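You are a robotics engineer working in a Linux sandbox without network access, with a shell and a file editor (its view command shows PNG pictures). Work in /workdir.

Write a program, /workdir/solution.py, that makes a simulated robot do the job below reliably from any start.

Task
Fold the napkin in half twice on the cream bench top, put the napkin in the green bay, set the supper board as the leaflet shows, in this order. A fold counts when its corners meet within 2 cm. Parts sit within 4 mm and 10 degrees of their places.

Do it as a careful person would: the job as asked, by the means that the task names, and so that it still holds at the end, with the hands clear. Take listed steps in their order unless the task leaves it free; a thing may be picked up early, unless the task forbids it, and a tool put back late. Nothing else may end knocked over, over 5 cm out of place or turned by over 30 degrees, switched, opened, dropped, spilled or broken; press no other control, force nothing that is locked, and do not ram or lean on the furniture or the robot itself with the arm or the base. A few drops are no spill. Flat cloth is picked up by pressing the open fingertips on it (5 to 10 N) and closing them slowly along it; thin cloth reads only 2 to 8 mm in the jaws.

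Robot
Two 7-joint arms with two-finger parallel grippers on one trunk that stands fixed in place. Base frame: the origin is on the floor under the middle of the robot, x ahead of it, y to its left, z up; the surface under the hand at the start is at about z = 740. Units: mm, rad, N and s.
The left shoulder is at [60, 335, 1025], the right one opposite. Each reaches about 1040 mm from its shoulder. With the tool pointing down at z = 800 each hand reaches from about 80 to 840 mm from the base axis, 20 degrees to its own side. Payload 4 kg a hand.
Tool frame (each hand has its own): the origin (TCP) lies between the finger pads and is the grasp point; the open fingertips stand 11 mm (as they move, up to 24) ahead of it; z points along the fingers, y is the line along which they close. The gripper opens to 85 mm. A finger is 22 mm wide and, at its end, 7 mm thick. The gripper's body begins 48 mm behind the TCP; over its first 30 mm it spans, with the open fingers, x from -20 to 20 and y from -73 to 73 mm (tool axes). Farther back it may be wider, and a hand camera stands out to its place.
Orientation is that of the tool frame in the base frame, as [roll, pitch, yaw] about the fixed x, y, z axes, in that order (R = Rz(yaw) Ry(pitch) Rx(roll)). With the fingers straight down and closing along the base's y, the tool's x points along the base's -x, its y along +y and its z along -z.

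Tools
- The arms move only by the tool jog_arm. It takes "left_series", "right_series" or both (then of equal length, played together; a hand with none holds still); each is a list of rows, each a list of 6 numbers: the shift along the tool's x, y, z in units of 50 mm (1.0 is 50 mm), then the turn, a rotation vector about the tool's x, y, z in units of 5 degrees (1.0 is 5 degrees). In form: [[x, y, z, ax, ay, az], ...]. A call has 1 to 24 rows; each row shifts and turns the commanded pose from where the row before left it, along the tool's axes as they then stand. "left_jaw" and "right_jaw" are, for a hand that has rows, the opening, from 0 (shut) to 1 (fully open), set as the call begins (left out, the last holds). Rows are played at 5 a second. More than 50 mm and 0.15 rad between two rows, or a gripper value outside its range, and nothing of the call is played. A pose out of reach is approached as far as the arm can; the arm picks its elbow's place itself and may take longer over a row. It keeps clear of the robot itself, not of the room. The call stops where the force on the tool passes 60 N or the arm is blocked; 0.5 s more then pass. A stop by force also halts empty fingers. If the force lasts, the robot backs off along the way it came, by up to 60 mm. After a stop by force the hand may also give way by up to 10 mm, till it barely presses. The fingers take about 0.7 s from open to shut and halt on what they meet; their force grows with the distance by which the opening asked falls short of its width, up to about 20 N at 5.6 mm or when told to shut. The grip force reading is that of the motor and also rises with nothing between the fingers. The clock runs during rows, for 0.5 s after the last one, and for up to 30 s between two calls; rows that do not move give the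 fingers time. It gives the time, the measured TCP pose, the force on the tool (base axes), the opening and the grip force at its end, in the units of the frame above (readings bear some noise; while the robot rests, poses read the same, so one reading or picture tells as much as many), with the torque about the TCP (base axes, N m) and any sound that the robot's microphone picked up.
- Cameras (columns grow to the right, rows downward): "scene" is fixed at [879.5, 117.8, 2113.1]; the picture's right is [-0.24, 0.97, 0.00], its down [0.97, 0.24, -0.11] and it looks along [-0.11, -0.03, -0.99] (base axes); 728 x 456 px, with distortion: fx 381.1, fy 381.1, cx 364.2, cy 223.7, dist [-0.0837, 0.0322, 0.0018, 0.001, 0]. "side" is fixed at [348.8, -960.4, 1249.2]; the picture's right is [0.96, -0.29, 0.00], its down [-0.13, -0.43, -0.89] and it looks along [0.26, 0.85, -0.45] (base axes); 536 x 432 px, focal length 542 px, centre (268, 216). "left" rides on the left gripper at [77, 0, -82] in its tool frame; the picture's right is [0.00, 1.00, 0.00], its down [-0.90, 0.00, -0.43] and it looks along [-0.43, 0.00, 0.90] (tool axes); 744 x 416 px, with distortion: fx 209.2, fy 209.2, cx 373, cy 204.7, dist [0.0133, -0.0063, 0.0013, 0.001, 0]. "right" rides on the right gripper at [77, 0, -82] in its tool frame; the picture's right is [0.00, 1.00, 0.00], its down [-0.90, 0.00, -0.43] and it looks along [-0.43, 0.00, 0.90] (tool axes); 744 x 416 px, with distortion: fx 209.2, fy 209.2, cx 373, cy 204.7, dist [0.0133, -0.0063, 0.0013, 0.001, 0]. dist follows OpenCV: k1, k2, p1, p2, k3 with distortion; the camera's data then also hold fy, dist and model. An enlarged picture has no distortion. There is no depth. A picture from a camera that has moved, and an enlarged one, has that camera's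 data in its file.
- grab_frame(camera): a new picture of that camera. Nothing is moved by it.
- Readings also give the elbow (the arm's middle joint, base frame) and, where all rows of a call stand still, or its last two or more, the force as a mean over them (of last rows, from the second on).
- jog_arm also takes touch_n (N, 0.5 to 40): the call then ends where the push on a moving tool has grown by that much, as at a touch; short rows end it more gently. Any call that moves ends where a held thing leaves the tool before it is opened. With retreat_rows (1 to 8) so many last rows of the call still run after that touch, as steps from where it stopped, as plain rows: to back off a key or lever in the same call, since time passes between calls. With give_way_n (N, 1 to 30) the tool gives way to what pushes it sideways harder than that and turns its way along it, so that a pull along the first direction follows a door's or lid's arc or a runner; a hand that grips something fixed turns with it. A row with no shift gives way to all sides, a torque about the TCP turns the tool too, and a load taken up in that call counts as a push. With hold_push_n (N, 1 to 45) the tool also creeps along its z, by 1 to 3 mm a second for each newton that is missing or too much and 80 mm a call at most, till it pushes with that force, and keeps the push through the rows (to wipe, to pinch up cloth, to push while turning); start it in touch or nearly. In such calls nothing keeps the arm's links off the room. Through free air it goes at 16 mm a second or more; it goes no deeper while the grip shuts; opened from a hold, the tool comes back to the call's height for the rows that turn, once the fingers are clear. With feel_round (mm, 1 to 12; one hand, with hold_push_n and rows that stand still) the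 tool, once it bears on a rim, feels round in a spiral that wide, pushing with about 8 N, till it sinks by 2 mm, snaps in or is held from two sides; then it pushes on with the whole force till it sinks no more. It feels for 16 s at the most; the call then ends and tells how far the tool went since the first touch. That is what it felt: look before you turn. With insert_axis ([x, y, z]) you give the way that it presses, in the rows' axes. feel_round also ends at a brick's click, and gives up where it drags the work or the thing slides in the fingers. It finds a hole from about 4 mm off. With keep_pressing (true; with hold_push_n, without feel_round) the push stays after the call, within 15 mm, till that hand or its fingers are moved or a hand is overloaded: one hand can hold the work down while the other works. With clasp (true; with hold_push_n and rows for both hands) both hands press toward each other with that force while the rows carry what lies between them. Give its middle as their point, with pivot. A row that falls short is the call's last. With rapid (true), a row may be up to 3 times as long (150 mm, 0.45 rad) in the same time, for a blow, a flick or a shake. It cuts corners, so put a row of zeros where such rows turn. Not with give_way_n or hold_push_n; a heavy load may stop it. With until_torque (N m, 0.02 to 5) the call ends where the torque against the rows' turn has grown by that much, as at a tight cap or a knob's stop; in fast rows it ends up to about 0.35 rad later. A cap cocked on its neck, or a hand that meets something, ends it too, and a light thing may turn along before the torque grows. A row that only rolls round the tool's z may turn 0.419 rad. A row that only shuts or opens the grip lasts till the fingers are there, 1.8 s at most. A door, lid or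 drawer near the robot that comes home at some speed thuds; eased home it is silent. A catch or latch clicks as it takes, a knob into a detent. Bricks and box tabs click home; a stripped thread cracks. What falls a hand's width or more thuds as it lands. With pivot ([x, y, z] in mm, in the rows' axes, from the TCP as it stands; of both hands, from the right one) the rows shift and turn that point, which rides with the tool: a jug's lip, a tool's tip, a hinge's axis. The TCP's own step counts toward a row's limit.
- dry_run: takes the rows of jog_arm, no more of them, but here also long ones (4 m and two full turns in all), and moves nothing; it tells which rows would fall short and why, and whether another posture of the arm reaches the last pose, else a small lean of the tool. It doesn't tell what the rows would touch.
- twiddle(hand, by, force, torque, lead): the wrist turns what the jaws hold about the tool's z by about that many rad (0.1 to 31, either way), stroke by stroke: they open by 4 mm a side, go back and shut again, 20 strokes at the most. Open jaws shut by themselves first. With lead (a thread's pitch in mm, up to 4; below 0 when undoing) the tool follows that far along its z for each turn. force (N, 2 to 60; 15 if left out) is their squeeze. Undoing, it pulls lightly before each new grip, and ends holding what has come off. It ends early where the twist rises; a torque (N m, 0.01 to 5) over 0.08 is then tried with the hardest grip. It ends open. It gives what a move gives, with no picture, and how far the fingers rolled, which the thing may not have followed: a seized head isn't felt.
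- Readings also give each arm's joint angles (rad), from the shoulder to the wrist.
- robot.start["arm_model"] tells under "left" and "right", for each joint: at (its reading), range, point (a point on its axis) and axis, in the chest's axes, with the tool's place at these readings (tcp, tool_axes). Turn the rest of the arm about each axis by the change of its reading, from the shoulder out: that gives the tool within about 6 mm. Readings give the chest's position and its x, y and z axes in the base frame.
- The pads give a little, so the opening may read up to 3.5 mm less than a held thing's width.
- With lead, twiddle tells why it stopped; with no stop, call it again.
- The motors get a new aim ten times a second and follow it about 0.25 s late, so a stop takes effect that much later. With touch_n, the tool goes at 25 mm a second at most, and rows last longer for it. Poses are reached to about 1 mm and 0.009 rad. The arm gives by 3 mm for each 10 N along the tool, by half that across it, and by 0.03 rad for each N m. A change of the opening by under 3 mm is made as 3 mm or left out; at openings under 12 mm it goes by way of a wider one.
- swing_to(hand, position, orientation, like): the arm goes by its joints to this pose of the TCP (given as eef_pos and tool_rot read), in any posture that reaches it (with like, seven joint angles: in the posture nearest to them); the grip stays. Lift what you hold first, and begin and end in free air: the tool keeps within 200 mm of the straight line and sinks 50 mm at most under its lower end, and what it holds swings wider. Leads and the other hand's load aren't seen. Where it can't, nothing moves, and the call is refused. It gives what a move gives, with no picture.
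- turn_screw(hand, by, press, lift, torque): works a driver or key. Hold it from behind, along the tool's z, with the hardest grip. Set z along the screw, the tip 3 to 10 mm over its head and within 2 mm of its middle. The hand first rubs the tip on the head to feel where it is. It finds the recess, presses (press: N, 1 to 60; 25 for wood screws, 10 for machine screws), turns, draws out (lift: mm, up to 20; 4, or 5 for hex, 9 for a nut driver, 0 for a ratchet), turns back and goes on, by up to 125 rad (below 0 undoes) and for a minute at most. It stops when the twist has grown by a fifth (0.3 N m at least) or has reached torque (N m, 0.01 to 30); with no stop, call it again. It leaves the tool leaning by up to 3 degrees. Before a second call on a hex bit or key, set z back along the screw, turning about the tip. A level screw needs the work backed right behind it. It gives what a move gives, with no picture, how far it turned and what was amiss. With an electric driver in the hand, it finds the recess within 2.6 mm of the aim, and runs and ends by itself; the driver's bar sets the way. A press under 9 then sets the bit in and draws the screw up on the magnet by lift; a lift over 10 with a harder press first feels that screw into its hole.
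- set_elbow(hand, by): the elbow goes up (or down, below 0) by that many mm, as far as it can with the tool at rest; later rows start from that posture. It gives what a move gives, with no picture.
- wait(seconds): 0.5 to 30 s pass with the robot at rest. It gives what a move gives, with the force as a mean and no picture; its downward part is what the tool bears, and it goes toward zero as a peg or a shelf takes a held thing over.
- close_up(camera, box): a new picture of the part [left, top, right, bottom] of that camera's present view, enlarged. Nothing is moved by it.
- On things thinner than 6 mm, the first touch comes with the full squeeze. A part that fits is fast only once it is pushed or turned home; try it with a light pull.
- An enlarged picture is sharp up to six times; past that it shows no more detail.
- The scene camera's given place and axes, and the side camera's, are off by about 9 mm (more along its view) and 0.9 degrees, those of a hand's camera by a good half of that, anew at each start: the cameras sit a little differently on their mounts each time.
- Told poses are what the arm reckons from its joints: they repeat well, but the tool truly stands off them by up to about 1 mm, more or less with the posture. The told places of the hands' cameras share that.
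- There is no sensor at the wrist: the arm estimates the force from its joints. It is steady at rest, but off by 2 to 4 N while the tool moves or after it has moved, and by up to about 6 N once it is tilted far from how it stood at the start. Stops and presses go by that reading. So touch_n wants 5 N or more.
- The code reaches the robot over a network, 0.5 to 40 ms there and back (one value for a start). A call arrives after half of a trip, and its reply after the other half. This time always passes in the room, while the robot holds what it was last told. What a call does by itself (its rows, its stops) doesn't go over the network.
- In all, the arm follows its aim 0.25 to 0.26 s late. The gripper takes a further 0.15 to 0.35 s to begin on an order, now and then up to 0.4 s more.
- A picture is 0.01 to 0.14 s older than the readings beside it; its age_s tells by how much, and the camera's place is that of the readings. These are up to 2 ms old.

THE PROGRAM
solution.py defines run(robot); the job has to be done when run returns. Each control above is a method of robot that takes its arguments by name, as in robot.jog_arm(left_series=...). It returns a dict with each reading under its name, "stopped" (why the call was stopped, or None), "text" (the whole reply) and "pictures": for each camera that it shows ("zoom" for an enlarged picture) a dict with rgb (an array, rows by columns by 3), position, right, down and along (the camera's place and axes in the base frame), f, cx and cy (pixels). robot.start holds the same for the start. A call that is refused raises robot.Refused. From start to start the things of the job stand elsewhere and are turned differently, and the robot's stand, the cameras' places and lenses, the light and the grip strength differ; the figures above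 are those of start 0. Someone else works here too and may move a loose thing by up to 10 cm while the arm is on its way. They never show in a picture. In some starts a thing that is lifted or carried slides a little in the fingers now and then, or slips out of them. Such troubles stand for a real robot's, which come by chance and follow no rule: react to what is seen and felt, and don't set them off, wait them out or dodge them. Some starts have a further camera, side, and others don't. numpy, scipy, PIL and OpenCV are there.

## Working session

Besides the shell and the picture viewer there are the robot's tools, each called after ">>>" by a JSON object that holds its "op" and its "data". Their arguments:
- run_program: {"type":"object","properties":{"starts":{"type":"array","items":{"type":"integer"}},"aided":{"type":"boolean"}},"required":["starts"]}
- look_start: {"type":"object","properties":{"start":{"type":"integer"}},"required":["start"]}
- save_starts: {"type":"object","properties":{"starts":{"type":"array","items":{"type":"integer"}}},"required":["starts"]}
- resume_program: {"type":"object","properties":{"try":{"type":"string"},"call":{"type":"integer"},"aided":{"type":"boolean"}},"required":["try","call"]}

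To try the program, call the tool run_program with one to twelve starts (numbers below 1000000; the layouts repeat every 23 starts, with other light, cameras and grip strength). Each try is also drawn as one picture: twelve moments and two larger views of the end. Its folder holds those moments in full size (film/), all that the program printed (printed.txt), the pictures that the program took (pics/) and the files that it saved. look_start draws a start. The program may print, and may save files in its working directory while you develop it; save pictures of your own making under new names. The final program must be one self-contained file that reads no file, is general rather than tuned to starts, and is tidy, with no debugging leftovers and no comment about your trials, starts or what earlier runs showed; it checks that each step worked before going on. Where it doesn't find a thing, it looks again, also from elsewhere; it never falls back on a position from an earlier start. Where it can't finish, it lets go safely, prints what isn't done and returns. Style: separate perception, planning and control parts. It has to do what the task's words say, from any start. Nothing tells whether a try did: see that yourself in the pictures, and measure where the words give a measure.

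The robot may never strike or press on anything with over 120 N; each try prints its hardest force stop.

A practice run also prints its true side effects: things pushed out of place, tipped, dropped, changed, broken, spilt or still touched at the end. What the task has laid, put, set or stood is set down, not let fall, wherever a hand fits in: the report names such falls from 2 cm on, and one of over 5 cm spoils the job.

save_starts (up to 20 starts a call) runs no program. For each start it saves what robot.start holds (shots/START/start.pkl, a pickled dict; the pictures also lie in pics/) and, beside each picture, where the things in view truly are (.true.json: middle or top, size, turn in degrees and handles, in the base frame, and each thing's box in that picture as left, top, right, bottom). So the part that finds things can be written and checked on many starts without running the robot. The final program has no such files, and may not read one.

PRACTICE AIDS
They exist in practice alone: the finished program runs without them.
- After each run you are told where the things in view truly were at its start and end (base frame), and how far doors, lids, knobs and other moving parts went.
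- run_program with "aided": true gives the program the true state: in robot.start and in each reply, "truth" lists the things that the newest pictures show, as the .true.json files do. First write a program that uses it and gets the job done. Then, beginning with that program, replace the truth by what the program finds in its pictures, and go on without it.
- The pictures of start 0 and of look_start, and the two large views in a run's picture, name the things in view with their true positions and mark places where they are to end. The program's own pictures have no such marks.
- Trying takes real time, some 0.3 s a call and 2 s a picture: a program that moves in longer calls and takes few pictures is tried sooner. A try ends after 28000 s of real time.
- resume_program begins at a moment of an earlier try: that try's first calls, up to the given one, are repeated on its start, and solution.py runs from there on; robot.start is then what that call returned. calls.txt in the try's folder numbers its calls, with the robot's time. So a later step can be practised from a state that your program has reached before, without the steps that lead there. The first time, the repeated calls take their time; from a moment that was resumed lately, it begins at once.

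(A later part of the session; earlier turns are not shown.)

>>> {"op": "run_program", "data": {"starts": [277,296,281,295,289,286,280,279,297,298,276,300], "aided": true}}

```text
start 277: the program ran to its end; ended at 417 s after 163 calls; force stops 0; side effects: none; picture: runs/114_start277/film.png
truly, at the start (base frame, mm): napkin middle [280.0, 704.0, 754.0], its own corners [[283.0, 758.0, 741.0], [367.0, 730.0, 750.0], [384.0, 621.0, 742.0], [143.0, 700.0, 741.0]], 36% lying open; cream bench top top [573.0, 615.0, 740.0], turned -45.0 degrees; green bay top [545.0, 488.0, 752.0], turned -45.0 degrees; milk bottle middle [797.0, 117.0, 786.0], turned 117.0 degrees; candle holder middle [438.0, 373.0, 757.0], turned 46.0 degrees; clementine middle [485.0, 300.0, 760.0], turned -23.0 degrees; mince pie middle [543.0, 239.0, 751.0], turned -53.0 degrees; mince pie middle [587.0, 159.0, 751.0], turned 54.0 degrees; candle middle [658.0, 185.0, 766.0], turned 51.0 degrees; candle ring middle [358.0, 395.0, 744.0], turned 169.0 degrees; carrot middle [764.0, 202.0, 749.0], turned 40.0 degrees; supper board middle [615.0, 417.0, 753.0], turned -45.0 degrees
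truly, at the end (base frame, mm): napkin middle [253.0, 623.0, 741.0], its own corners [[354.0, 595.0, 741.0], [264.0, 402.0, 732.0], [41.0, 626.0, 720.0], [252.0, 842.0, 752.0]], 89% lying open; cream bench top top [573.0, 615.0, 740.0], turned -45.0 degrees; green bay top [545.0, 488.0, 752.0], turned -45.0 degrees; milk bottle middle [797.0, 117.0, 786.0], turned 117.0 degrees; candle holder middle [438.0, 373.0, 757.0], turned 46.0 degrees; clementine middle [485.0, 300.0, 760.0], turned -23.0 degrees; mince pie middle [543.0, 239.0, 751.0], turned -53.0 degrees; mince pie middle [587.0, 159.0, 751.0], turned 54.0 degrees; candle middle [658.0, 185.0, 766.0], turned 51.0 degrees; candle ring middle [358.0, 395.0, 744.0], turned 169.0 degrees; carrot middle [764.0, 202.0, 749.0], turned 40.0 degrees
Stopped, as the first fold could not be made to meet. Not done: the first fold, the second fold, the napkin in the bay, the clementine, the mince pie, the mince pie, the carrot, the candle holder, the candle, the candle ring, the milk bottle.

start 296: the program ran to its end; ended at 727 s after 537 calls; force stops 0; side effects: none; picture: runs/114_start296/film.png
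truly, at the start (base frame, mm): napkin middle [271.0, 755.0, 755.0], its own corners [[268.0, 787.0, 741.0], [343.0, 790.0, 741.0], [352.0, 726.0, 741.0], [134.0, 715.0, 741.0]], 34% lying open; cream bench top top [538.0, 650.0, 740.0], turned -45.0 degrees; green bay top [509.0, 523.0, 752.0], turned -45.0 degrees; milk bottle middle [853.0, 280.0, 786.0], turned -74.0 degrees; candle holder middle [394.0, 418.0, 757.0], turned -51.0 degrees; clementine middle [457.0, 303.0, 760.0], turned -57.0 degrees; mince pie middle [801.0, 138.0, 751.0], turned -145.0 degrees; mince pie middle [539.0, 239.0, 751.0], turned -28.0 degrees; candle middle [716.0, 117.0, 766.0], turned 134.0 degrees; candle ring middle [382.0, 347.0, 744.0], turned -43.0 degrees; carrot middle [766.0, 202.0, 749.0], turned 48.0 degrees; supper board middle [580.0, 452.0, 753.0], turned -45.0 degrees
truly, at the end (base frame, mm): napkin middle [499.0, 527.0, 755.0], its own corners [[391.0, 524.0, 753.0], [395.0, 521.0, 754.0], [395.0, 524.0, 755.0], [391.0, 521.0, 753.0]], 26% lying open; cream bench top top [538.0, 650.0, 740.0], turned -45.0 degrees; green bay top [509.0, 523.0, 752.0], turned -45.0 degrees; milk bottle middle [663.0, 465.0, 798.0], turned -52.0 degrees; candle holder middle [741.0, 387.0, 769.0], turned -60.0 degrees; clementine middle [679.0, 402.0, 772.0], turned -42.0 degrees; mince pie middle [685.0, 331.0, 763.0], turned 170.0 degrees; mince pie middle [607.0, 409.0, 763.0], turned -44.0 degrees; candle middle [741.0, 387.0, 796.0], turned 155.0 degrees; candle ring middle [741.0, 387.0, 790.0], turned -43.0 degrees; carrot middle [600.0, 323.0, 761.0], turned -45.0 degrees

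start 281: the program ran to its end; ended at 728 s after 543 calls; force stops 0; side effects: none; picture: runs/114_start281/film.png
truly, at the start (base frame, mm): napkin middle [753.0, -354.0, 755.0], its own corners [[804.0, -352.0, 741.0], [780.0, -435.0, 741.0], [687.0, -448.0, 741.0], [738.0, -212.0, 742.0]], 36% lying open; cream bench top top [651.0, -608.0, 740.0], turned -135.0 degrees; green bay top [523.0, -580.0, 752.0], turned -135.0 degrees; milk bottle middle [168.0, -833.0, 786.0], turned 16.0 degrees; candle holder middle [401.0, -448.0, 757.0], turned -133.0 degrees; clementine middle [351.0, -497.0, 760.0], turned -149.0 degrees; mince pie middle [269.0, -593.0, 751.0], turned -19.0 degrees; mince pie middle [110.0, -776.0, 751.0], turned 119.0 degrees; candle middle [243.0, -671.0, 766.0], turned 54.0 degrees; candle ring middle [485.0, -369.0, 744.0], turned 135.0 degrees; carrot middle [305.0, -891.0, 749.0], turned -49.0 degrees; candle rest middle [152.0, -704.0, 748.0], turned -135.0 degrees; supper board middle [453.0, -650.0, 753.0], turned -135.0 degrees
truly, at the end (base frame, mm): napkin middle [525.0, -570.0, 755.0], its own corners [[521.0, -460.0, 757.0], [524.0, -459.0, 753.0], [523.0, -470.0, 757.0], [521.0, -467.0, 757.0]], 27% lying open; cream bench top top [651.0, -608.0, 740.0], turned -135.0 degrees; green bay top [523.0, -580.0, 752.0], turned -135.0 degrees; milk bottle middle [465.0, -734.0, 798.0], turned 50.0 degrees; candle holder middle [387.0, -811.0, 769.0], turned -171.0 degrees; clementine middle [404.0, -749.0, 772.0], turned 165.0 degrees; mince pie middle [332.0, -755.0, 763.0], turned 7.0 degrees; mince pie middle [409.0, -676.0, 763.0], turned 80.0 degrees; candle middle [386.0, -811.0, 796.0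], turned 59.0 degrees; candle ring middle [386.0, -811.0, 790.0], turned 105.0 degrees; carrot middle [322.0, -670.0, 761.0], turned -135.0 degrees; supper board middle [453.0, -650.0, 753.0], turned -135.0 degrees; candle rest middle [152.0, -704.0, 748.0], turned -135.0 degrees

start 295: the program ran to its end; ended at 881 s after 604 calls; force stops 0; side effects: none; picture: runs/114_start295/film.png
truly, at the start (base frame, mm): napkin middle [673.0, -253.0, 755.0], its own corners [[713.0, -270.0, 741.0], [672.0, -335.0, 744.0], [583.0, -325.0, 741.0], [705.0, -115.0, 743.0]], 33% lying open; cream bench top top [615.0, -573.0, 740.0], turned -135.0 degrees; green bay top [488.0, -544.0, 752.0], turned -135.0 degrees; milk bottle middle [234.0, -914.0, 786.0], turned 90.0 degrees; candle holder middle [387.0, -404.0, 757.0], turned -137.0 degrees; clementine middle [302.0, -497.0, 760.0], turned -101.0 degrees; mince pie middle [97.0, -780.0, 751.0], turned -143.0 degrees; mince pie middle [205.0, -598.0, 751.0], turned -124.0 degrees; candle middle [335.0, -950.0, 766.0], turned -99.0 degrees; candle ring middle [519.0, -333.0, 744.0], turned 3.0 degrees; carrot middle [244.0, -808.0, 749.0], turned -32.0 degrees; candle rest middle [117.0, -668.0, 748.0], turned -135.0 degrees; supper board middle [417.0, -615.0, 753.0], turned -135.0 degrees
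truly, at the end (base frame, mm): napkin middle [491.0, -534.0, 755.0], its own corners [[485.0, -431.0, 756.0], [490.0, -426.0, 755.0], [489.0, -425.0, 754.0], [489.0, -425.0, 753.0]], 26% lying open; cream bench top top [615.0, -573.0, 740.0], turned -135.0 degrees; green bay top [488.0, -544.0, 752.0], turned -135.0 degrees; milk bottle middle [431.0, -697.0, 798.0], turned 124.0 degrees; candle holder middle [352.0, -775.0, 769.0], turned 165.0 degrees; clementine middle [368.0, -714.0, 772.0], turned -115.0 degrees; mince pie middle [374.0, -642.0, 763.0], turned -135.0 degrees; mince pie middle [297.0, -720.0, 763.0], turned -135.0 degrees; candle middle [352.0, -775.0, 796.0], turned -54.0 degrees; candle ring middle [352.0, -775.0, 790.0], turned -77.0 degrees; carrot middle [288.0, -635.0, 761.0], turned -135.0 degrees; supper board middle [417.0, -615.0, 753.0], turned -135.0 degrees; candle rest middle [117.0, -668.0, 748.0], turned -135.0 degrees

start 289: the program ran to its end; ended at 783 s after 537 calls; force stops 0; side effects: none; picture: runs/114_start289/film.png
truly, at the start (base frame, mm): napkin middle [662.0, 179.0, 755.0], its own corners [[688.0, 211.0, 741.0], [744.0, 184.0, 755.0], [686.0, 71.0, 741.0], [555.0, 270.0, 741.0]], 36% lying open; cream bench top top [840.0, -20.0, 740.0], turned -90.0 degrees; green bay top [730.0, -90.0, 752.0], turned -90.0 degrees; milk bottle middle [762.0, -494.0, 786.0], turned 173.0 degrees; candle holder middle [526.0, -106.0, 757.0], turned 55.0 degrees; clementine middle [568.0, -190.0, 760.0], turned 46.0 degrees; mince pie middle [555.0, -358.0, 751.0], turned 1.0 degrees; mince pie middle [650.0, -544.0, 751.0], turned 27.0 degrees; candle middle [574.0, -266.0, 766.0], turned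 143.0 degrees; candle ring middle [516.0, 31.0, 744.0], turned 169.0 degrees; carrot middle [649.0, -446.0, 749.0], turned -3.0 degrees; candle rest middle [555.0, -440.0, 748.0], turned -90.0 degrees
truly, at the end (base frame, mm): napkin middle [723.0, -98.0, 754.0], its own corners [[645.0, -175.0, 756.0], [648.0, -171.0, 756.0], [650.0, -171.0, 757.0], [656.0, -166.0, 752.0]], 26% lying open; cream bench top top [840.0, -20.0, 740.0], turned -90.0 degrees; green bay top [730.0, -90.0, 752.0], turned -90.0 degrees; milk bottle middle [798.0, -240.0, 798.0], turned -168.0 degrees; candle holder middle [798.0, -350.0, 769.0], turned 19.0 degrees; clementine middle [765.0, -295.0, 772.0], turned 16.0 degrees; mince pie middle [717.0, -350.0, 763.0], turned -18.0 degrees; mince pie middle [717.0, -240.0, 763.0], turned -18.0 degrees; candle middle [798.0, -350.0, 796.0], turned 136.0 degrees; candle ring middle [798.0, -350.0, 790.0], turned 147.0 degrees; carrot middle [652.0, -295.0, 761.0], turned -90.0 degrees; candle rest middle [555.0, -440.0, 748.0], turned -90.0 degrees

start 286: the program ran to its end; ended at 831 s after 606 calls; force stops 0; side effects: none; picture: runs/114_start286/film.png
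truly, at the start (base frame, mm): napkin middle [674.0, 239.0, 755.0], its own corners [[711.0, 274.0, 741.0], [757.0, 208.0, 752.0], [683.0, 139.0, 741.0], [564.0, 319.0, 741.0]], 35% lying open; cream bench top top [840.0, 30.0, 740.0], turned -90.0 degrees; green bay top [762.0, -252.0, 752.0], turned 93.0 degrees; milk bottle middle [644.0, -483.0, 786.0], turned -134.0 degrees; candle holder middle [562.0, -15.0, 757.0], turned -120.0 degrees; clementine middle [575.0, -113.0, 760.0], turned -84.0 degrees; mince pie middle [586.0, -213.0, 751.0], turned -72.0 degrees; mince pie middle [574.0, -307.0, 751.0], turned -66.0 degrees; candle middle [839.0, -455.0, 766.0], turned 6.0 degrees; candle ring middle [534.0, 66.0, 744.0], turned 114.0 degrees; carrot middle [667.0, -416.0, 749.0], turned -1.0 degrees; candle rest middle [555.0, -390.0, 748.0], turned -90.0 degrees; supper board middle [756.0, -152.0, 753.0], turned 93.0 degrees
truly, at the end (base frame, mm): napkin middle [754.0, -241.0, 754.0], its own corners [[673.0, -176.0, 757.0], [674.0, -173.0, 759.0], [674.0, -167.0, 753.0], [673.0, -167.0, 757.0]], 26% lying open; cream bench top top [840.0, 30.0, 740.0], turned -90.0 degrees; green bay top [762.0, -252.0, 752.0], turned 93.0 degrees; milk bottle middle [686.0, -106.0, 798.0], turned -100.0 degrees; candle holder middle [679.0, 4.0, 769.0], turned -109.0 degrees; clementine middle [715.0, -49.0, 772.0], turned -87.0 degrees; mince pie middle [759.0, 7.0, 763.0], turned -52.0 degrees; mince pie middle [764.0, -102.0, 763.0], turned -53.0 degrees; candle middle [679.0, 4.0, 796.0], turned 38.0 degrees; candle ring middle [678.0, 3.0, 790.0], turned 97.0 degrees; carrot middle [827.0, -42.0, 762.0], turned 93.0 degrees

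start 280: the program ran to its end; ended at 814 s after 555 calls; force stops 0; side effects: none; picture: runs/114_start280/film.png
truly, at the start (base frame, mm): napkin middle [659.0, 286.0, 753.0], its own corners [[683.0, 293.0, 741.0], [741.0, 230.0, 741.0], [621.0, 135.0, 741.0], [571.0, 405.0, 741.0]], 40% lying open; cream bench top top [840.0, -20.0, 740.0], turned -90.0 degrees; green bay top [730.0, -90.0, 752.0], turned -90.0 degrees; milk bottle middle [618.0, -532.0, 786.0], turned -59.0 degrees; candle holder middle [546.0, -121.0, 757.0], turned -148.0 degrees; clementine middle [573.0, -230.0, 760.0], turned -22.0 degrees; mince pie middle [575.0, 68.0, 751.0], turned -61.0 degrees; mince pie middle [839.0, -514.0, 751.0], turned -5.0 degrees; candle middle [512.0, -244.0, 766.0], turned -45.0 degrees; candle ring middle [676.0, 72.0, 744.0], turned -100.0 degrees; carrot middle [679.0, -455.0, 749.0], turned -15.0 degrees; candle rest middle [555.0, -440.0, 748.0], turned -90.0 degrees; supper board middle [730.0, -190.0, 753.0], turned -90.0 degrees
truly, at the end (base frame, mm): napkin middle [725.0, -97.0, 755.0], its own corners [[645.0, -174.0, 756.0], [648.0, -169.0, 757.0], [651.0, -166.0, 757.0], [652.0, -176.0, 753.0]], 27% lying open; cream bench top top [840.0, -20.0, 740.0], turned -90.0 degrees; green bay top [730.0, -90.0, 752.0], turned -90.0 degrees; milk bottle middle [798.0, -239.0, 798.0], turned -35.0 degrees; candle holder middle [799.0, -350.0, 769.0], turned 171.0 degrees; clementine middle [765.0, -295.0, 772.0], turned -28.0 degrees; mince pie middle [718.0, -350.0, 763.0], turned -91.0 degrees; mince pie middle [718.0, -240.0, 763.0], turned -19.0 degrees; candle middle [798.0, -351.0, 796.0], turned -105.0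 degrees; candle ring middle [798.0, -351.0, 790.0], turned -149.0 degrees; carrot middle [651.0, -296.0, 762.0], turned -89.0 degrees; candle rest middle [555.0, -440.0, 748.0], turned -90.0 degrees

start 279: the program ran to its end; ended at 875 s after 582 calls; force stops 0; side effects: none; picture: runs/114_start279/film.png
truly, at the start (base frame, mm): napkin middle [642.0, 238.0, 754.0], its own corners [[662.0, 276.0, 741.0], [729.0, 235.0, 741.0], [664.0, 151.0, 741.0], [513.0, 302.0, 741.0]], 36% lying open; cream bench top top [840.0, -20.0, 740.0], turned -90.0 degrees; green bay top [730.0, -90.0, 752.0], turned -90.0 degrees; milk bottle middle [767.0, -539.0, 786.0], turned 11.0 degrees; candle holder middle [565.0, 82.0, 757.0], turned 68.0 degrees; clementine middle [542.0, -185.0, 760.0], turned -102.0 degrees; mince pie middle [561.0, -258.0, 751.0], turned -92.0 degrees; mince pie middle [555.0, -371.0, 751.0], turned -87.0 degrees; candle middle [657.0, -518.0, 766.0], turned 120.0 degrees; candle ring middle [580.0, -13.0, 744.0], turned -16.0 degrees; carrot middle [715.0, -464.0, 749.0], turned 7.0 degrees; candle rest middle [555.0, -440.0, 748.0], turned -90.0 degrees; supper board middle [730.0, -190.0, 753.0], turned -90.0 degrees
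truly, at the end (base frame, mm): napkin middle [721.0, -99.0, 755.0], its own corners [[648.0, -172.0, 756.0], [651.0, -178.0, 755.0], [644.0, -172.0, 754.0], [642.0, -175.0, 753.0]], 26% lying open; cream bench top top [840.0, -20.0, 740.0], turned -90.0 degrees; green bay top [730.0, -90.0, 752.0], turned -90.0 degrees; milk bottle middle [797.0, -239.0, 798.0], turned 34.0 degrees; candle holder middle [798.0, -351.0, 769.0], turned 13.0 degrees; clementine middle [765.0, -294.0, 772.0], turned -149.0 degrees; mince pie middle [718.0, -240.0, 763.0], turned -159.0 degrees; mince pie middle [718.0, -350.0, 763.0], turned -18.0 degrees; candle middle [797.0, -352.0, 796.0], turned 136.0 degrees; candle ring middle [797.0, -352.0, 790.0], turned -32.0 degrees; carrot middle [652.0, -296.0, 761.0], turned -89.0 degrees; candle rest middle [555.0, -440.0, 748.0], turned -90.0 degrees

start 297: the program ran to its end; ended at 409 s after 192 calls; force stops 0; side effects: none; picture: runs/114_start297/film.png
truly, at the start (base frame, mm): napkin middle [695.0, 137.0, 754.0], its own corners [[722.0, 166.0, 741.0], [775.0, 111.0, 745.0], [711.0, 36.0, 741.0], [606.0, 233.0, 741.0]], 34% lying open; cream bench top top [840.0, -70.0, 740.0], turned -90.0 degrees; green bay top [730.0, -140.0, 752.0], turned -90.0 degrees; milk bottle middle [652.0, -563.0, 786.0], turned 104.0 degrees; candle holder middle [547.0, -152.0, 757.0], turned -178.0 degrees; clementine middle [540.0, -244.0, 760.0], turned 166.0 degrees; mince pie middle [570.0, -354.0, 751.0], turned 91.0 degrees; mince pie middle [782.0, -590.0, 751.0], turned 79.0 degrees; candle middle [887.0, -391.0, 766.0], turned 113.0 degrees; candle ring middle [546.0, -76.0, 744.0], turned 44.0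 degrees; carrot middle [679.0, -498.0, 749.0], turned -3.0 degrees; candle rest middle [555.0, -490.0, 748.0], turned -90.0 degrees
truly, at the end (base frame, mm): napkin middle [615.0, 253.0, 744.0], its own corners [[710.0, 250.0, 741.0], [775.0, 134.0, 741.0], [478.0, 104.0, 724.0], [476.0, 417.0, 729.0]], 73% lying open; cream bench top top [840.0, -70.0, 740.0], turned -90.0 degrees; green bay top [730.0, -140.0, 752.0], turned -90.0 degrees; milk bottle middle [652.0, -563.0, 786.0], turned 104.0 degrees; candle holder middle [547.0, -152.0, 757.0], turned -178.0 degrees; clementine middle [540.0, -244.0, 760.0], turned 166.0 degrees; mince pie middle [570.0, -354.0, 751.0], turned 91.0 degrees; mince pie middle [782.0, -590.0, 751.0], turned 79.0 degrees; candle middle [887.0, -391.0, 766.0], turned 113.0 degrees; candle ring middle [546.0, -76.0, 744.0], turned 44.0 degrees; carrot middle [679.0, -498.0, 749.0], turned -3.0 degrees; candle rest middle [555.0, -490.0, 748.0], turned -90.0 degrees
Stopped, as the first fold could not be made to meet. Not done: the first fold, the second fold, the napkin in the bay, the clementine, the mince pie, the mince pie, the carrot, the candle holder, the candle, the candle ring, the milk bottle.

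start 298: the program ran to its end; ended at 912 s after 608 calls; force stops 0; side effects: none; picture: runs/114_start298/film.png
truly, at the start (base frame, mm): napkin middle [679.0, 279.0, 755.0], its own corners [[693.0, 316.0, 741.0], [759.0, 264.0, 741.0], [729.0, 183.0, 741.0], [563.0, 349.0, 741.0]], 32% lying open; cream bench top top [840.0, 30.0, 740.0], turned -90.0 degrees; green bay top [730.0, -40.0, 752.0], turned -90.0 degrees; milk bottle middle [807.0, -398.0, 786.0], turned 10.0 degrees; candle holder middle [546.0, 18.0, 757.0], turned -20.0 degrees; clementine middle [564.0, -260.0, 760.0], turned 80.0 degrees; mince pie middle [555.0, -170.0, 751.0], turned -174.0 degrees; mince pie middle [547.0, -462.0, 751.0], turned 96.0 degrees; candle middle [886.0, -457.0, 766.0], turned 94.0 degrees; candle ring middle [577.0, 118.0, 744.0], turned 115.0 degrees; carrot middle [708.0, -403.0, 749.0], turned -2.0 degrees; candle rest middle [555.0, -390.0, 748.0], turned -90.0 degrees; supper board middle [730.0, -140.0, 753.0], turned -90.0 degrees
truly, at the end (base frame, mm): napkin middle [725.0, -30.0, 755.0], its own corners [[646.0, 44.0, 753.0], [652.0, 44.0, 757.0], [649.0, 45.0, 756.0], [646.0, 43.0, 754.0]], 26% lying open; cream bench top top [840.0, 30.0, 740.0], turned -90.0 degrees; green bay top [730.0, -40.0, 752.0], turned -90.0 degrees; milk bottle middle [797.0, -191.0, 798.0], turned 28.0 degrees; candle holder middle [798.0, -301.0, 769.0], turned -67.0 degrees; clementine middle [765.0, -244.0, 772.0], turned 82.0 degrees; mince pie middle [718.0, -190.0, 763.0], turned 126.0 degrees; mince pie middle [717.0, -300.0, 763.0], turned 54.0 degrees; candle middle [798.0, -302.0, 796.0], turned 101.0 degrees; candle ring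 middle [799.0, -302.0, 790.0], turned 87.0 degrees; carrot middle [651.0, -245.0, 761.0], turned -89.0 degrees

start 276: the program ran to its end; ended at 733 s after 525 calls; force stops 0; side effects: none; picture: runs/114_start276/film.png
truly, at the start (base frame, mm): napkin middle [689.0, 391.0, 754.0], its own corners [[719.0, 417.0, 740.0], [767.0, 352.0, 741.0], [667.0, 270.0, 744.0], [620.0, 516.0, 741.0]], 35% lying open; cream bench top top [840.0, 130.0, 740.0], turned -90.0 degrees; green bay top [730.0, 60.0, 752.0], turned -90.0 degrees; milk bottle middle [681.0, -400.0, 786.0], turned -165.0 degrees; candle holder middle [556.0, 103.0, 757.0], turned 154.0 degrees; clementine middle [570.0, 15.0, 760.0], turned -110.0 degrees; mince pie middle [563.0, -109.0, 751.0], turned -1.0 degrees; mince pie middle [565.0, -211.0, 751.0], turned -168.0 degrees; candle middle [641.0, -319.0, 766.0], turned 61.0 degrees; candle ring middle [579.0, 197.0, 744.0], turned -71.0 degrees; carrot middle [768.0, -303.0, 749.0], turned 20.0 degrees; candle rest middle [555.0, -290.0, 748.0], turned -90.0 degrees; supper board middle [730.0, -40.0, 753.0], turned -90.0 degrees
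truly, at the end (base frame, mm): napkin middle [723.0, 69.0, 754.0], its own corners [[643.0, 136.0, 755.0], [646.0, 141.0, 756.0], [645.0, 143.0, 753.0], [645.0, 145.0, 753.0]], 26% lying open; cream bench top top [840.0, 130.0, 740.0], turned -90.0 degrees; green bay top [730.0, 60.0, 752.0], turned -90.0 degrees; milk bottle middle [797.0, -90.0, 798.0], turned -141.0 degrees; candle holder middle [797.0, -201.0, 769.0], turned 94.0 degrees; clementine middle [765.0, -145.0, 772.0], turned -128.0 degrees; mince pie middle [719.0, -200.0, 763.0], turned -17.0 degrees; mince pie middle [719.0, -90.0, 763.0], turned -89.0 degrees; candle middle [798.0, -201.0, 796.0], turned 73.0 degrees; candle ring middle [798.0, -201.0, 790.0], turned -89.0 degrees; carrot middle [652.0, -145.0, 761.0], turned -90.0 degrees

start 300: the program ran to its end; ended at 407 s after 160 calls; force stops 0; side effects: none; picture: runs/114_start300/film.png
truly, at the start (base frame, mm): napkin middle [280.0, 704.0, 754.0], its own corners [[283.0, 758.0, 741.0], [367.0, 730.0, 750.0], [384.0, 621.0, 742.0], [143.0, 700.0, 741.0]], 36% lying open; cream bench top top [573.0, 615.0, 740.0], turned -45.0 degrees; green bay top [545.0, 488.0, 752.0], turned -45.0 degrees; milk bottle middle [797.0, 117.0, 786.0], turned 117.0 degrees; candle holder middle [438.0, 373.0, 757.0], turned 46.0 degrees; clementine middle [485.0, 300.0, 760.0], turned -23.0 degrees; mince pie middle [543.0, 239.0, 751.0], turned -53.0 degrees; mince pie middle [587.0, 159.0, 751.0], turned 54.0 degrees; candle middle [658.0, 185.0, 766.0], turned 51.0 degrees; candle ring middle [358.0, 395.0, 744.0], turned 169.0 degrees; carrot middle [764.0, 202.0, 749.0], turned 40.0 degrees; supper board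 middle [615.0, 417.0, 753.0], turned -45.0 degrees
truly, at the end (base frame, mm): napkin middle [252.0, 623.0, 741.0], its own corners [[346.0, 585.0, 741.0], [264.0, 403.0, 729.0], [41.0, 627.0, 721.0], [252.0, 843.0, 750.0]], 88% lying open; cream bench top top [573.0, 615.0, 740.0], turned -45.0 degrees; green bay top [545.0, 488.0, 752.0], turned -45.0 degrees; milk bottle middle [797.0, 117.0, 786.0], turned 117.0 degrees; candle holder middle [438.0, 373.0, 757.0], turned 46.0 degrees; clementine middle [485.0, 300.0, 760.0], turned -23.0 degrees; mince pie middle [543.0, 239.0, 751.0], turned -53.0 degrees; mince pie middle [587.0, 159.0, 751.0], turned 54.0 degrees; candle middle [658.0, 185.0, 766.0], turned 51.0 degrees; candle ring middle [358.0, 395.0, 744.0], turned 169.0 degrees; carrot middle [764.0, 202.0, 749.0], turned 40.0 degrees
Stopped, as the first fold could not be made to meet. Not done: the first fold, the second fold, the napkin in the bay, the clementine, the mince pie, the mince pie, the carrot, the candle holder, the candle, the candle ring, the milk bottle.
```

```bash
cd /workdir; for s in 277 297; do grep -v "^CAL" runs/114_start$s/log.txt | grep -A14 -m1 "^  hem " | cut -c1-240; echo; done; grep -h "^front" runs/114_*/log.txt | sed 's/array//g; s/  */ /g' | cut -c1-120; grep "over \|not down" runs/114_start300/log.txt | head -3 | cut -c1-200;  grep -h "over " runs/112_start208/log.txt runs/111_start231/log.txt runs/111_start208/log.txt | cut -c1-100 | head -12
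```

```text
  hem [[-28.0, 145.0], [-24.0, -165.0]] [0. 0.] [[181,-98,1],[-19,-171,-8],[-18,145,-20],[284,149,12]]
   over right 0.7 0.55 [0.73, 0.94, -0.76, 1.47, 0.89, 0.02, 0.8]
   over left -0.3 0.25 [-2.49, 0.55, 0.1, 2.31, -0.94, 1.3, -1.96]
   NOTE 101 {'left hand out of reach, approached as far as the arm can': "row 13 (row 13: the arm would meet the robot's body; short by 4.0 mm and 0.0 rad)"}
   not down [array([-25.1, -13.4,   3.6]), array([ -3.3, -36.7,  -0.4])]
   NOTE 102 {'left hand out of reach, approached as far as the arm can': "row 1 (row 1: the arm would meet the robot's body; short by 4.0 mm and 0.0 rad)"}
  station 157.0 -10.0 [1.1, 1.0, 1.1, 1.9, 3.3, 5.1, 6.6, 8.5, 9.9, 12.8, 15.6, 18.6]
   twisted right [-1.93, 0.54, -1.81, 1.68, 0.64, 1.44, -0.66] [-1.43, 0.03, -0.68, 1.68, 0.02, 1.24, -0.0]
o05 t210 n109 0.81 CUT box 260 306 | -161,141,1 -363,73,-8 -354,389,-20 -52,386,12 
  hem [[-27.0, 145.0], [-23.0, -165.0]] [0. 0.] [[181,-98,1],[-19,-171,-8],[-18,145,-20],[284,149,12]]
   over right 0.7 0.55 [0.74, 0.94, -0.76, 1.47, 0.95, 0.03, 0.75]
   over left -0.3 0.25 [-2.48, 0.55, 0.11, 2.31, -0.94, 1.3, -1.95]
   NOTE 112 {'left hand out of reach, approached as far as the arm can': "row 13 (row 13: the arm would meet the robot's body; short by 7.0 mm and 0.0 rad)"}
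   not down [array([-26.1, -14.2,   6.8]), array([ -4. , -37.1,   1.5])]
   NOTE 113 {'left hand out of reach, approached as far as the arm can': "row 1 (row 1: the arm would meet the robot's body; short by 7.0 mm and 0.0 rad)"}

  hem [[-27.0, 259.0], [-23.0, -36.0]] [0. 3.] [[220,106,1],[285,-11,1],[-10,-42,-14],[-14,271,-14]]
   over right 0.1 0.25 [0.61, 1.03, -1.08, 1.83, 1.99, 1.66, -0.76]
   over left -0.6 0.55 [-1.59, 1.42, -1.78, 2.15, 1.12, 0.75, 1.31]
   shut [(0.0, array([-0.1, -0.3,  0.1]), [-1.4, -0.9, 1.3]), (1.6, array([-0.1, -0.2,  0.4]), [-3.3, 0.2, -2.9])] s00  z 1 1 5 -13  [[220,106,1],[285,-11,1],[-21,-40,5],[-14,271,-13]]
   not taken
  station 157.0 116.0 [1.0, 0.8, 0.6, 0.6, 0.5, 0.7, 0.5, 1.0, 2.0, 2.6, 2.4, 3.7]
o05 t195 n108 0.69 CUT box 269 282 | -126,314,1 -63,197,1 -359,171,-14 -358,483,-13 
  hem [[-27.0, 260.0], [-23.0, -36.0]] [0. 3.] [[220,106,1],[285,-11,1],[-11,-41,-14],[-14,271,-13]]
   over right 0.1 0.25 [0.61, 1.03, -1.08, 1.83, 1.99, 1.66, -0.76]
   over left -0.6 0.55 [-1.6, 1.37, -1.74, 2.15, 1.06, 0.69, 1.36]
   shut [(0.0, array([-0.4,  0.4,  0.2]), [-0.6, -1.3, 2.5]), (1.6, array([ 0.2,  0.9, -0.2]), [-1.7, 1.2, -1.7])] s01  z 1 1 4 -12  [[220,106,1],[285,-11,1],[-21,-40,4],[-13,272,-12]]
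   not taken
  station 157.0 116.0 [1.0, 0.8, 0.6, 0.6, 0.5, 0.7, 0.5, 1.0, 2.0, 2.6, 2.4, 3.7]
o06 t237 n125 0.69 CUT box 269 283 | -126,314,1 -63,197,1 -360,171,-14 -357,484,-12 
  hem [[-25.0, 261.0], [-23.0, -36.0]] [1. 3.] [[220,106,1],[285,-11,1],[-12,-41,-14],[-13,272,-12]]

front (([ 0.8, 266.6, 0. ]), -0.07) [(([ 0.9, 416.6, 0. ]), -0.2), (([ 0.6, 116.5, 0. ]), -0.17)]
front (([ -0.2, 238.5, 0. ]), -0.01) [(([ -0.1, 388.6, 0. ]), -0.42), (([-0.2, 88.5, 0. ]), -0.39)]
front (([ 0.9, 266.1, 0. ]), 0.01) [(([ 0.9, 416.1, 0. ]), -0.2), (([ 0.9, 116.1, 0. ]), -0.18)]
front (([ 0.5, 283.5, 0. ]), 0.1) [(([ 0.2, 433.5, 0. ]), -0.24), (([ 0.8, 133.5, 0. ]), -0.22)]
front (([ -0.2, 267.4, 0. ]), 0.17) [(([ -0.7, 417.4, 0. ]), -0.1), (([ 0.2, 117.4, 0. ]), -0.15)]
front (([ 0.4, 200.9, 0. ]), 0.06) [(([ 0.2, 350.9, 0. ]), 0.15), (([ 0.6, 50.9, 0. ]), 0.15)]
front (([ 0.7, 183.5, 0. ]), -0.03) [(([ 0.8, 333.5, 0. ]), -0.0), (([ 0.7, 33.4, 0. ]), -0.02)]
front (([ -0.9, 285.9, 0. ]), 0.13) [(([ -1.2, 435.9, 0. ]), -0.16), (([ -0.5, 135.9, 0. ]), -0.2)]
front (([ 0.1, 335.7, 0. ]), 0.04) [(([ 0. , 485.7, 0. ]), -0.16), (([ 0.2, 185.7, 0. ]), -0.15)]
front (([ -0.1, 214. , 0. ]), 0.1) [(([ -0.4, 364. , 0. ]), -0.05), (([ 0.2, 64. , 0. ]), -0.02)]
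front (([ 0. , 252.9, 0. ]), 0.15) [(([ -0.4, 402.9, 0. ]), -0.27), (([ 0.4, 102.9, 0. ]), -0.23)]
front (([ 0.3, 195.1, 0. ]), 0.07) [(([ 0.1, 345.1, 0. ]), -0.43), (([ 0.4, 45. , 0. ]), -0.43)]
   over right 0.7 0.55 [0.75, 0.94, -0.74, 1.47, 0.93, 0.02, 0.75]
   over left -0.3 0.25 [-2.48, 0.55, 0.1, 2.31, -0.94, 1.3, -1.96]
   not down [array([-26. , -14.7,   5.3]), array([ -2.7, -36. ,  -0. ])]
   over right 0.7 0.55 [0.76, 0.94, -0.73, 1.47, 0.93, 0.02, 0.74]
   over left -0.3 0.25 [-2.48, 0.56, 0.1, 2.29, -0.94, 1.31, -1.96]
   over right 0.7 0.55 [0.75, 0.94, -0.75, 1.47, 1.0, 0.03, 0.68]
   over left -0.3 0.25 [-2.48, 0.55, 0.1, 2.3, -0.94, 1.3, -1.97]
   over right 0.7 0.55 [0.74, 0.95, -0.76, 1.46, 1.0, 0.04, 0.69]
   over left -0.3 0.25 [-2.48, 0.56, 0.1, 2.3, -0.94, 1.31, -1.96]
   over right 0.8 0.55 [0.68, 1.07, -0.94, 1.42, 1.1, 0.07, 0.74]
   over left -1.0 0.4 [-1.88, 0.73, 0.38, 2.21, -0.7, 1.58, -2.1]
   over left -0.7 0.25 [-2.62, 0.68, -0.31, 2.3, -0.66, 1.21, 0.94]
   over bay 3.2 8 [-0.97, 0.86, -0.57, 1.21, -0.62, 1.13, -0.42] s07  z 286 280 279 284 10:10 20:11 
   over right 0.7 0.55 [0.75, 0.93, -0.73, 1.47, 0.92, 0.02, 0.76]
   over left -0.3 0.25 [-2.48, 0.55, 0.09, 2.31, -0.94, 1.3, -1.96]
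```

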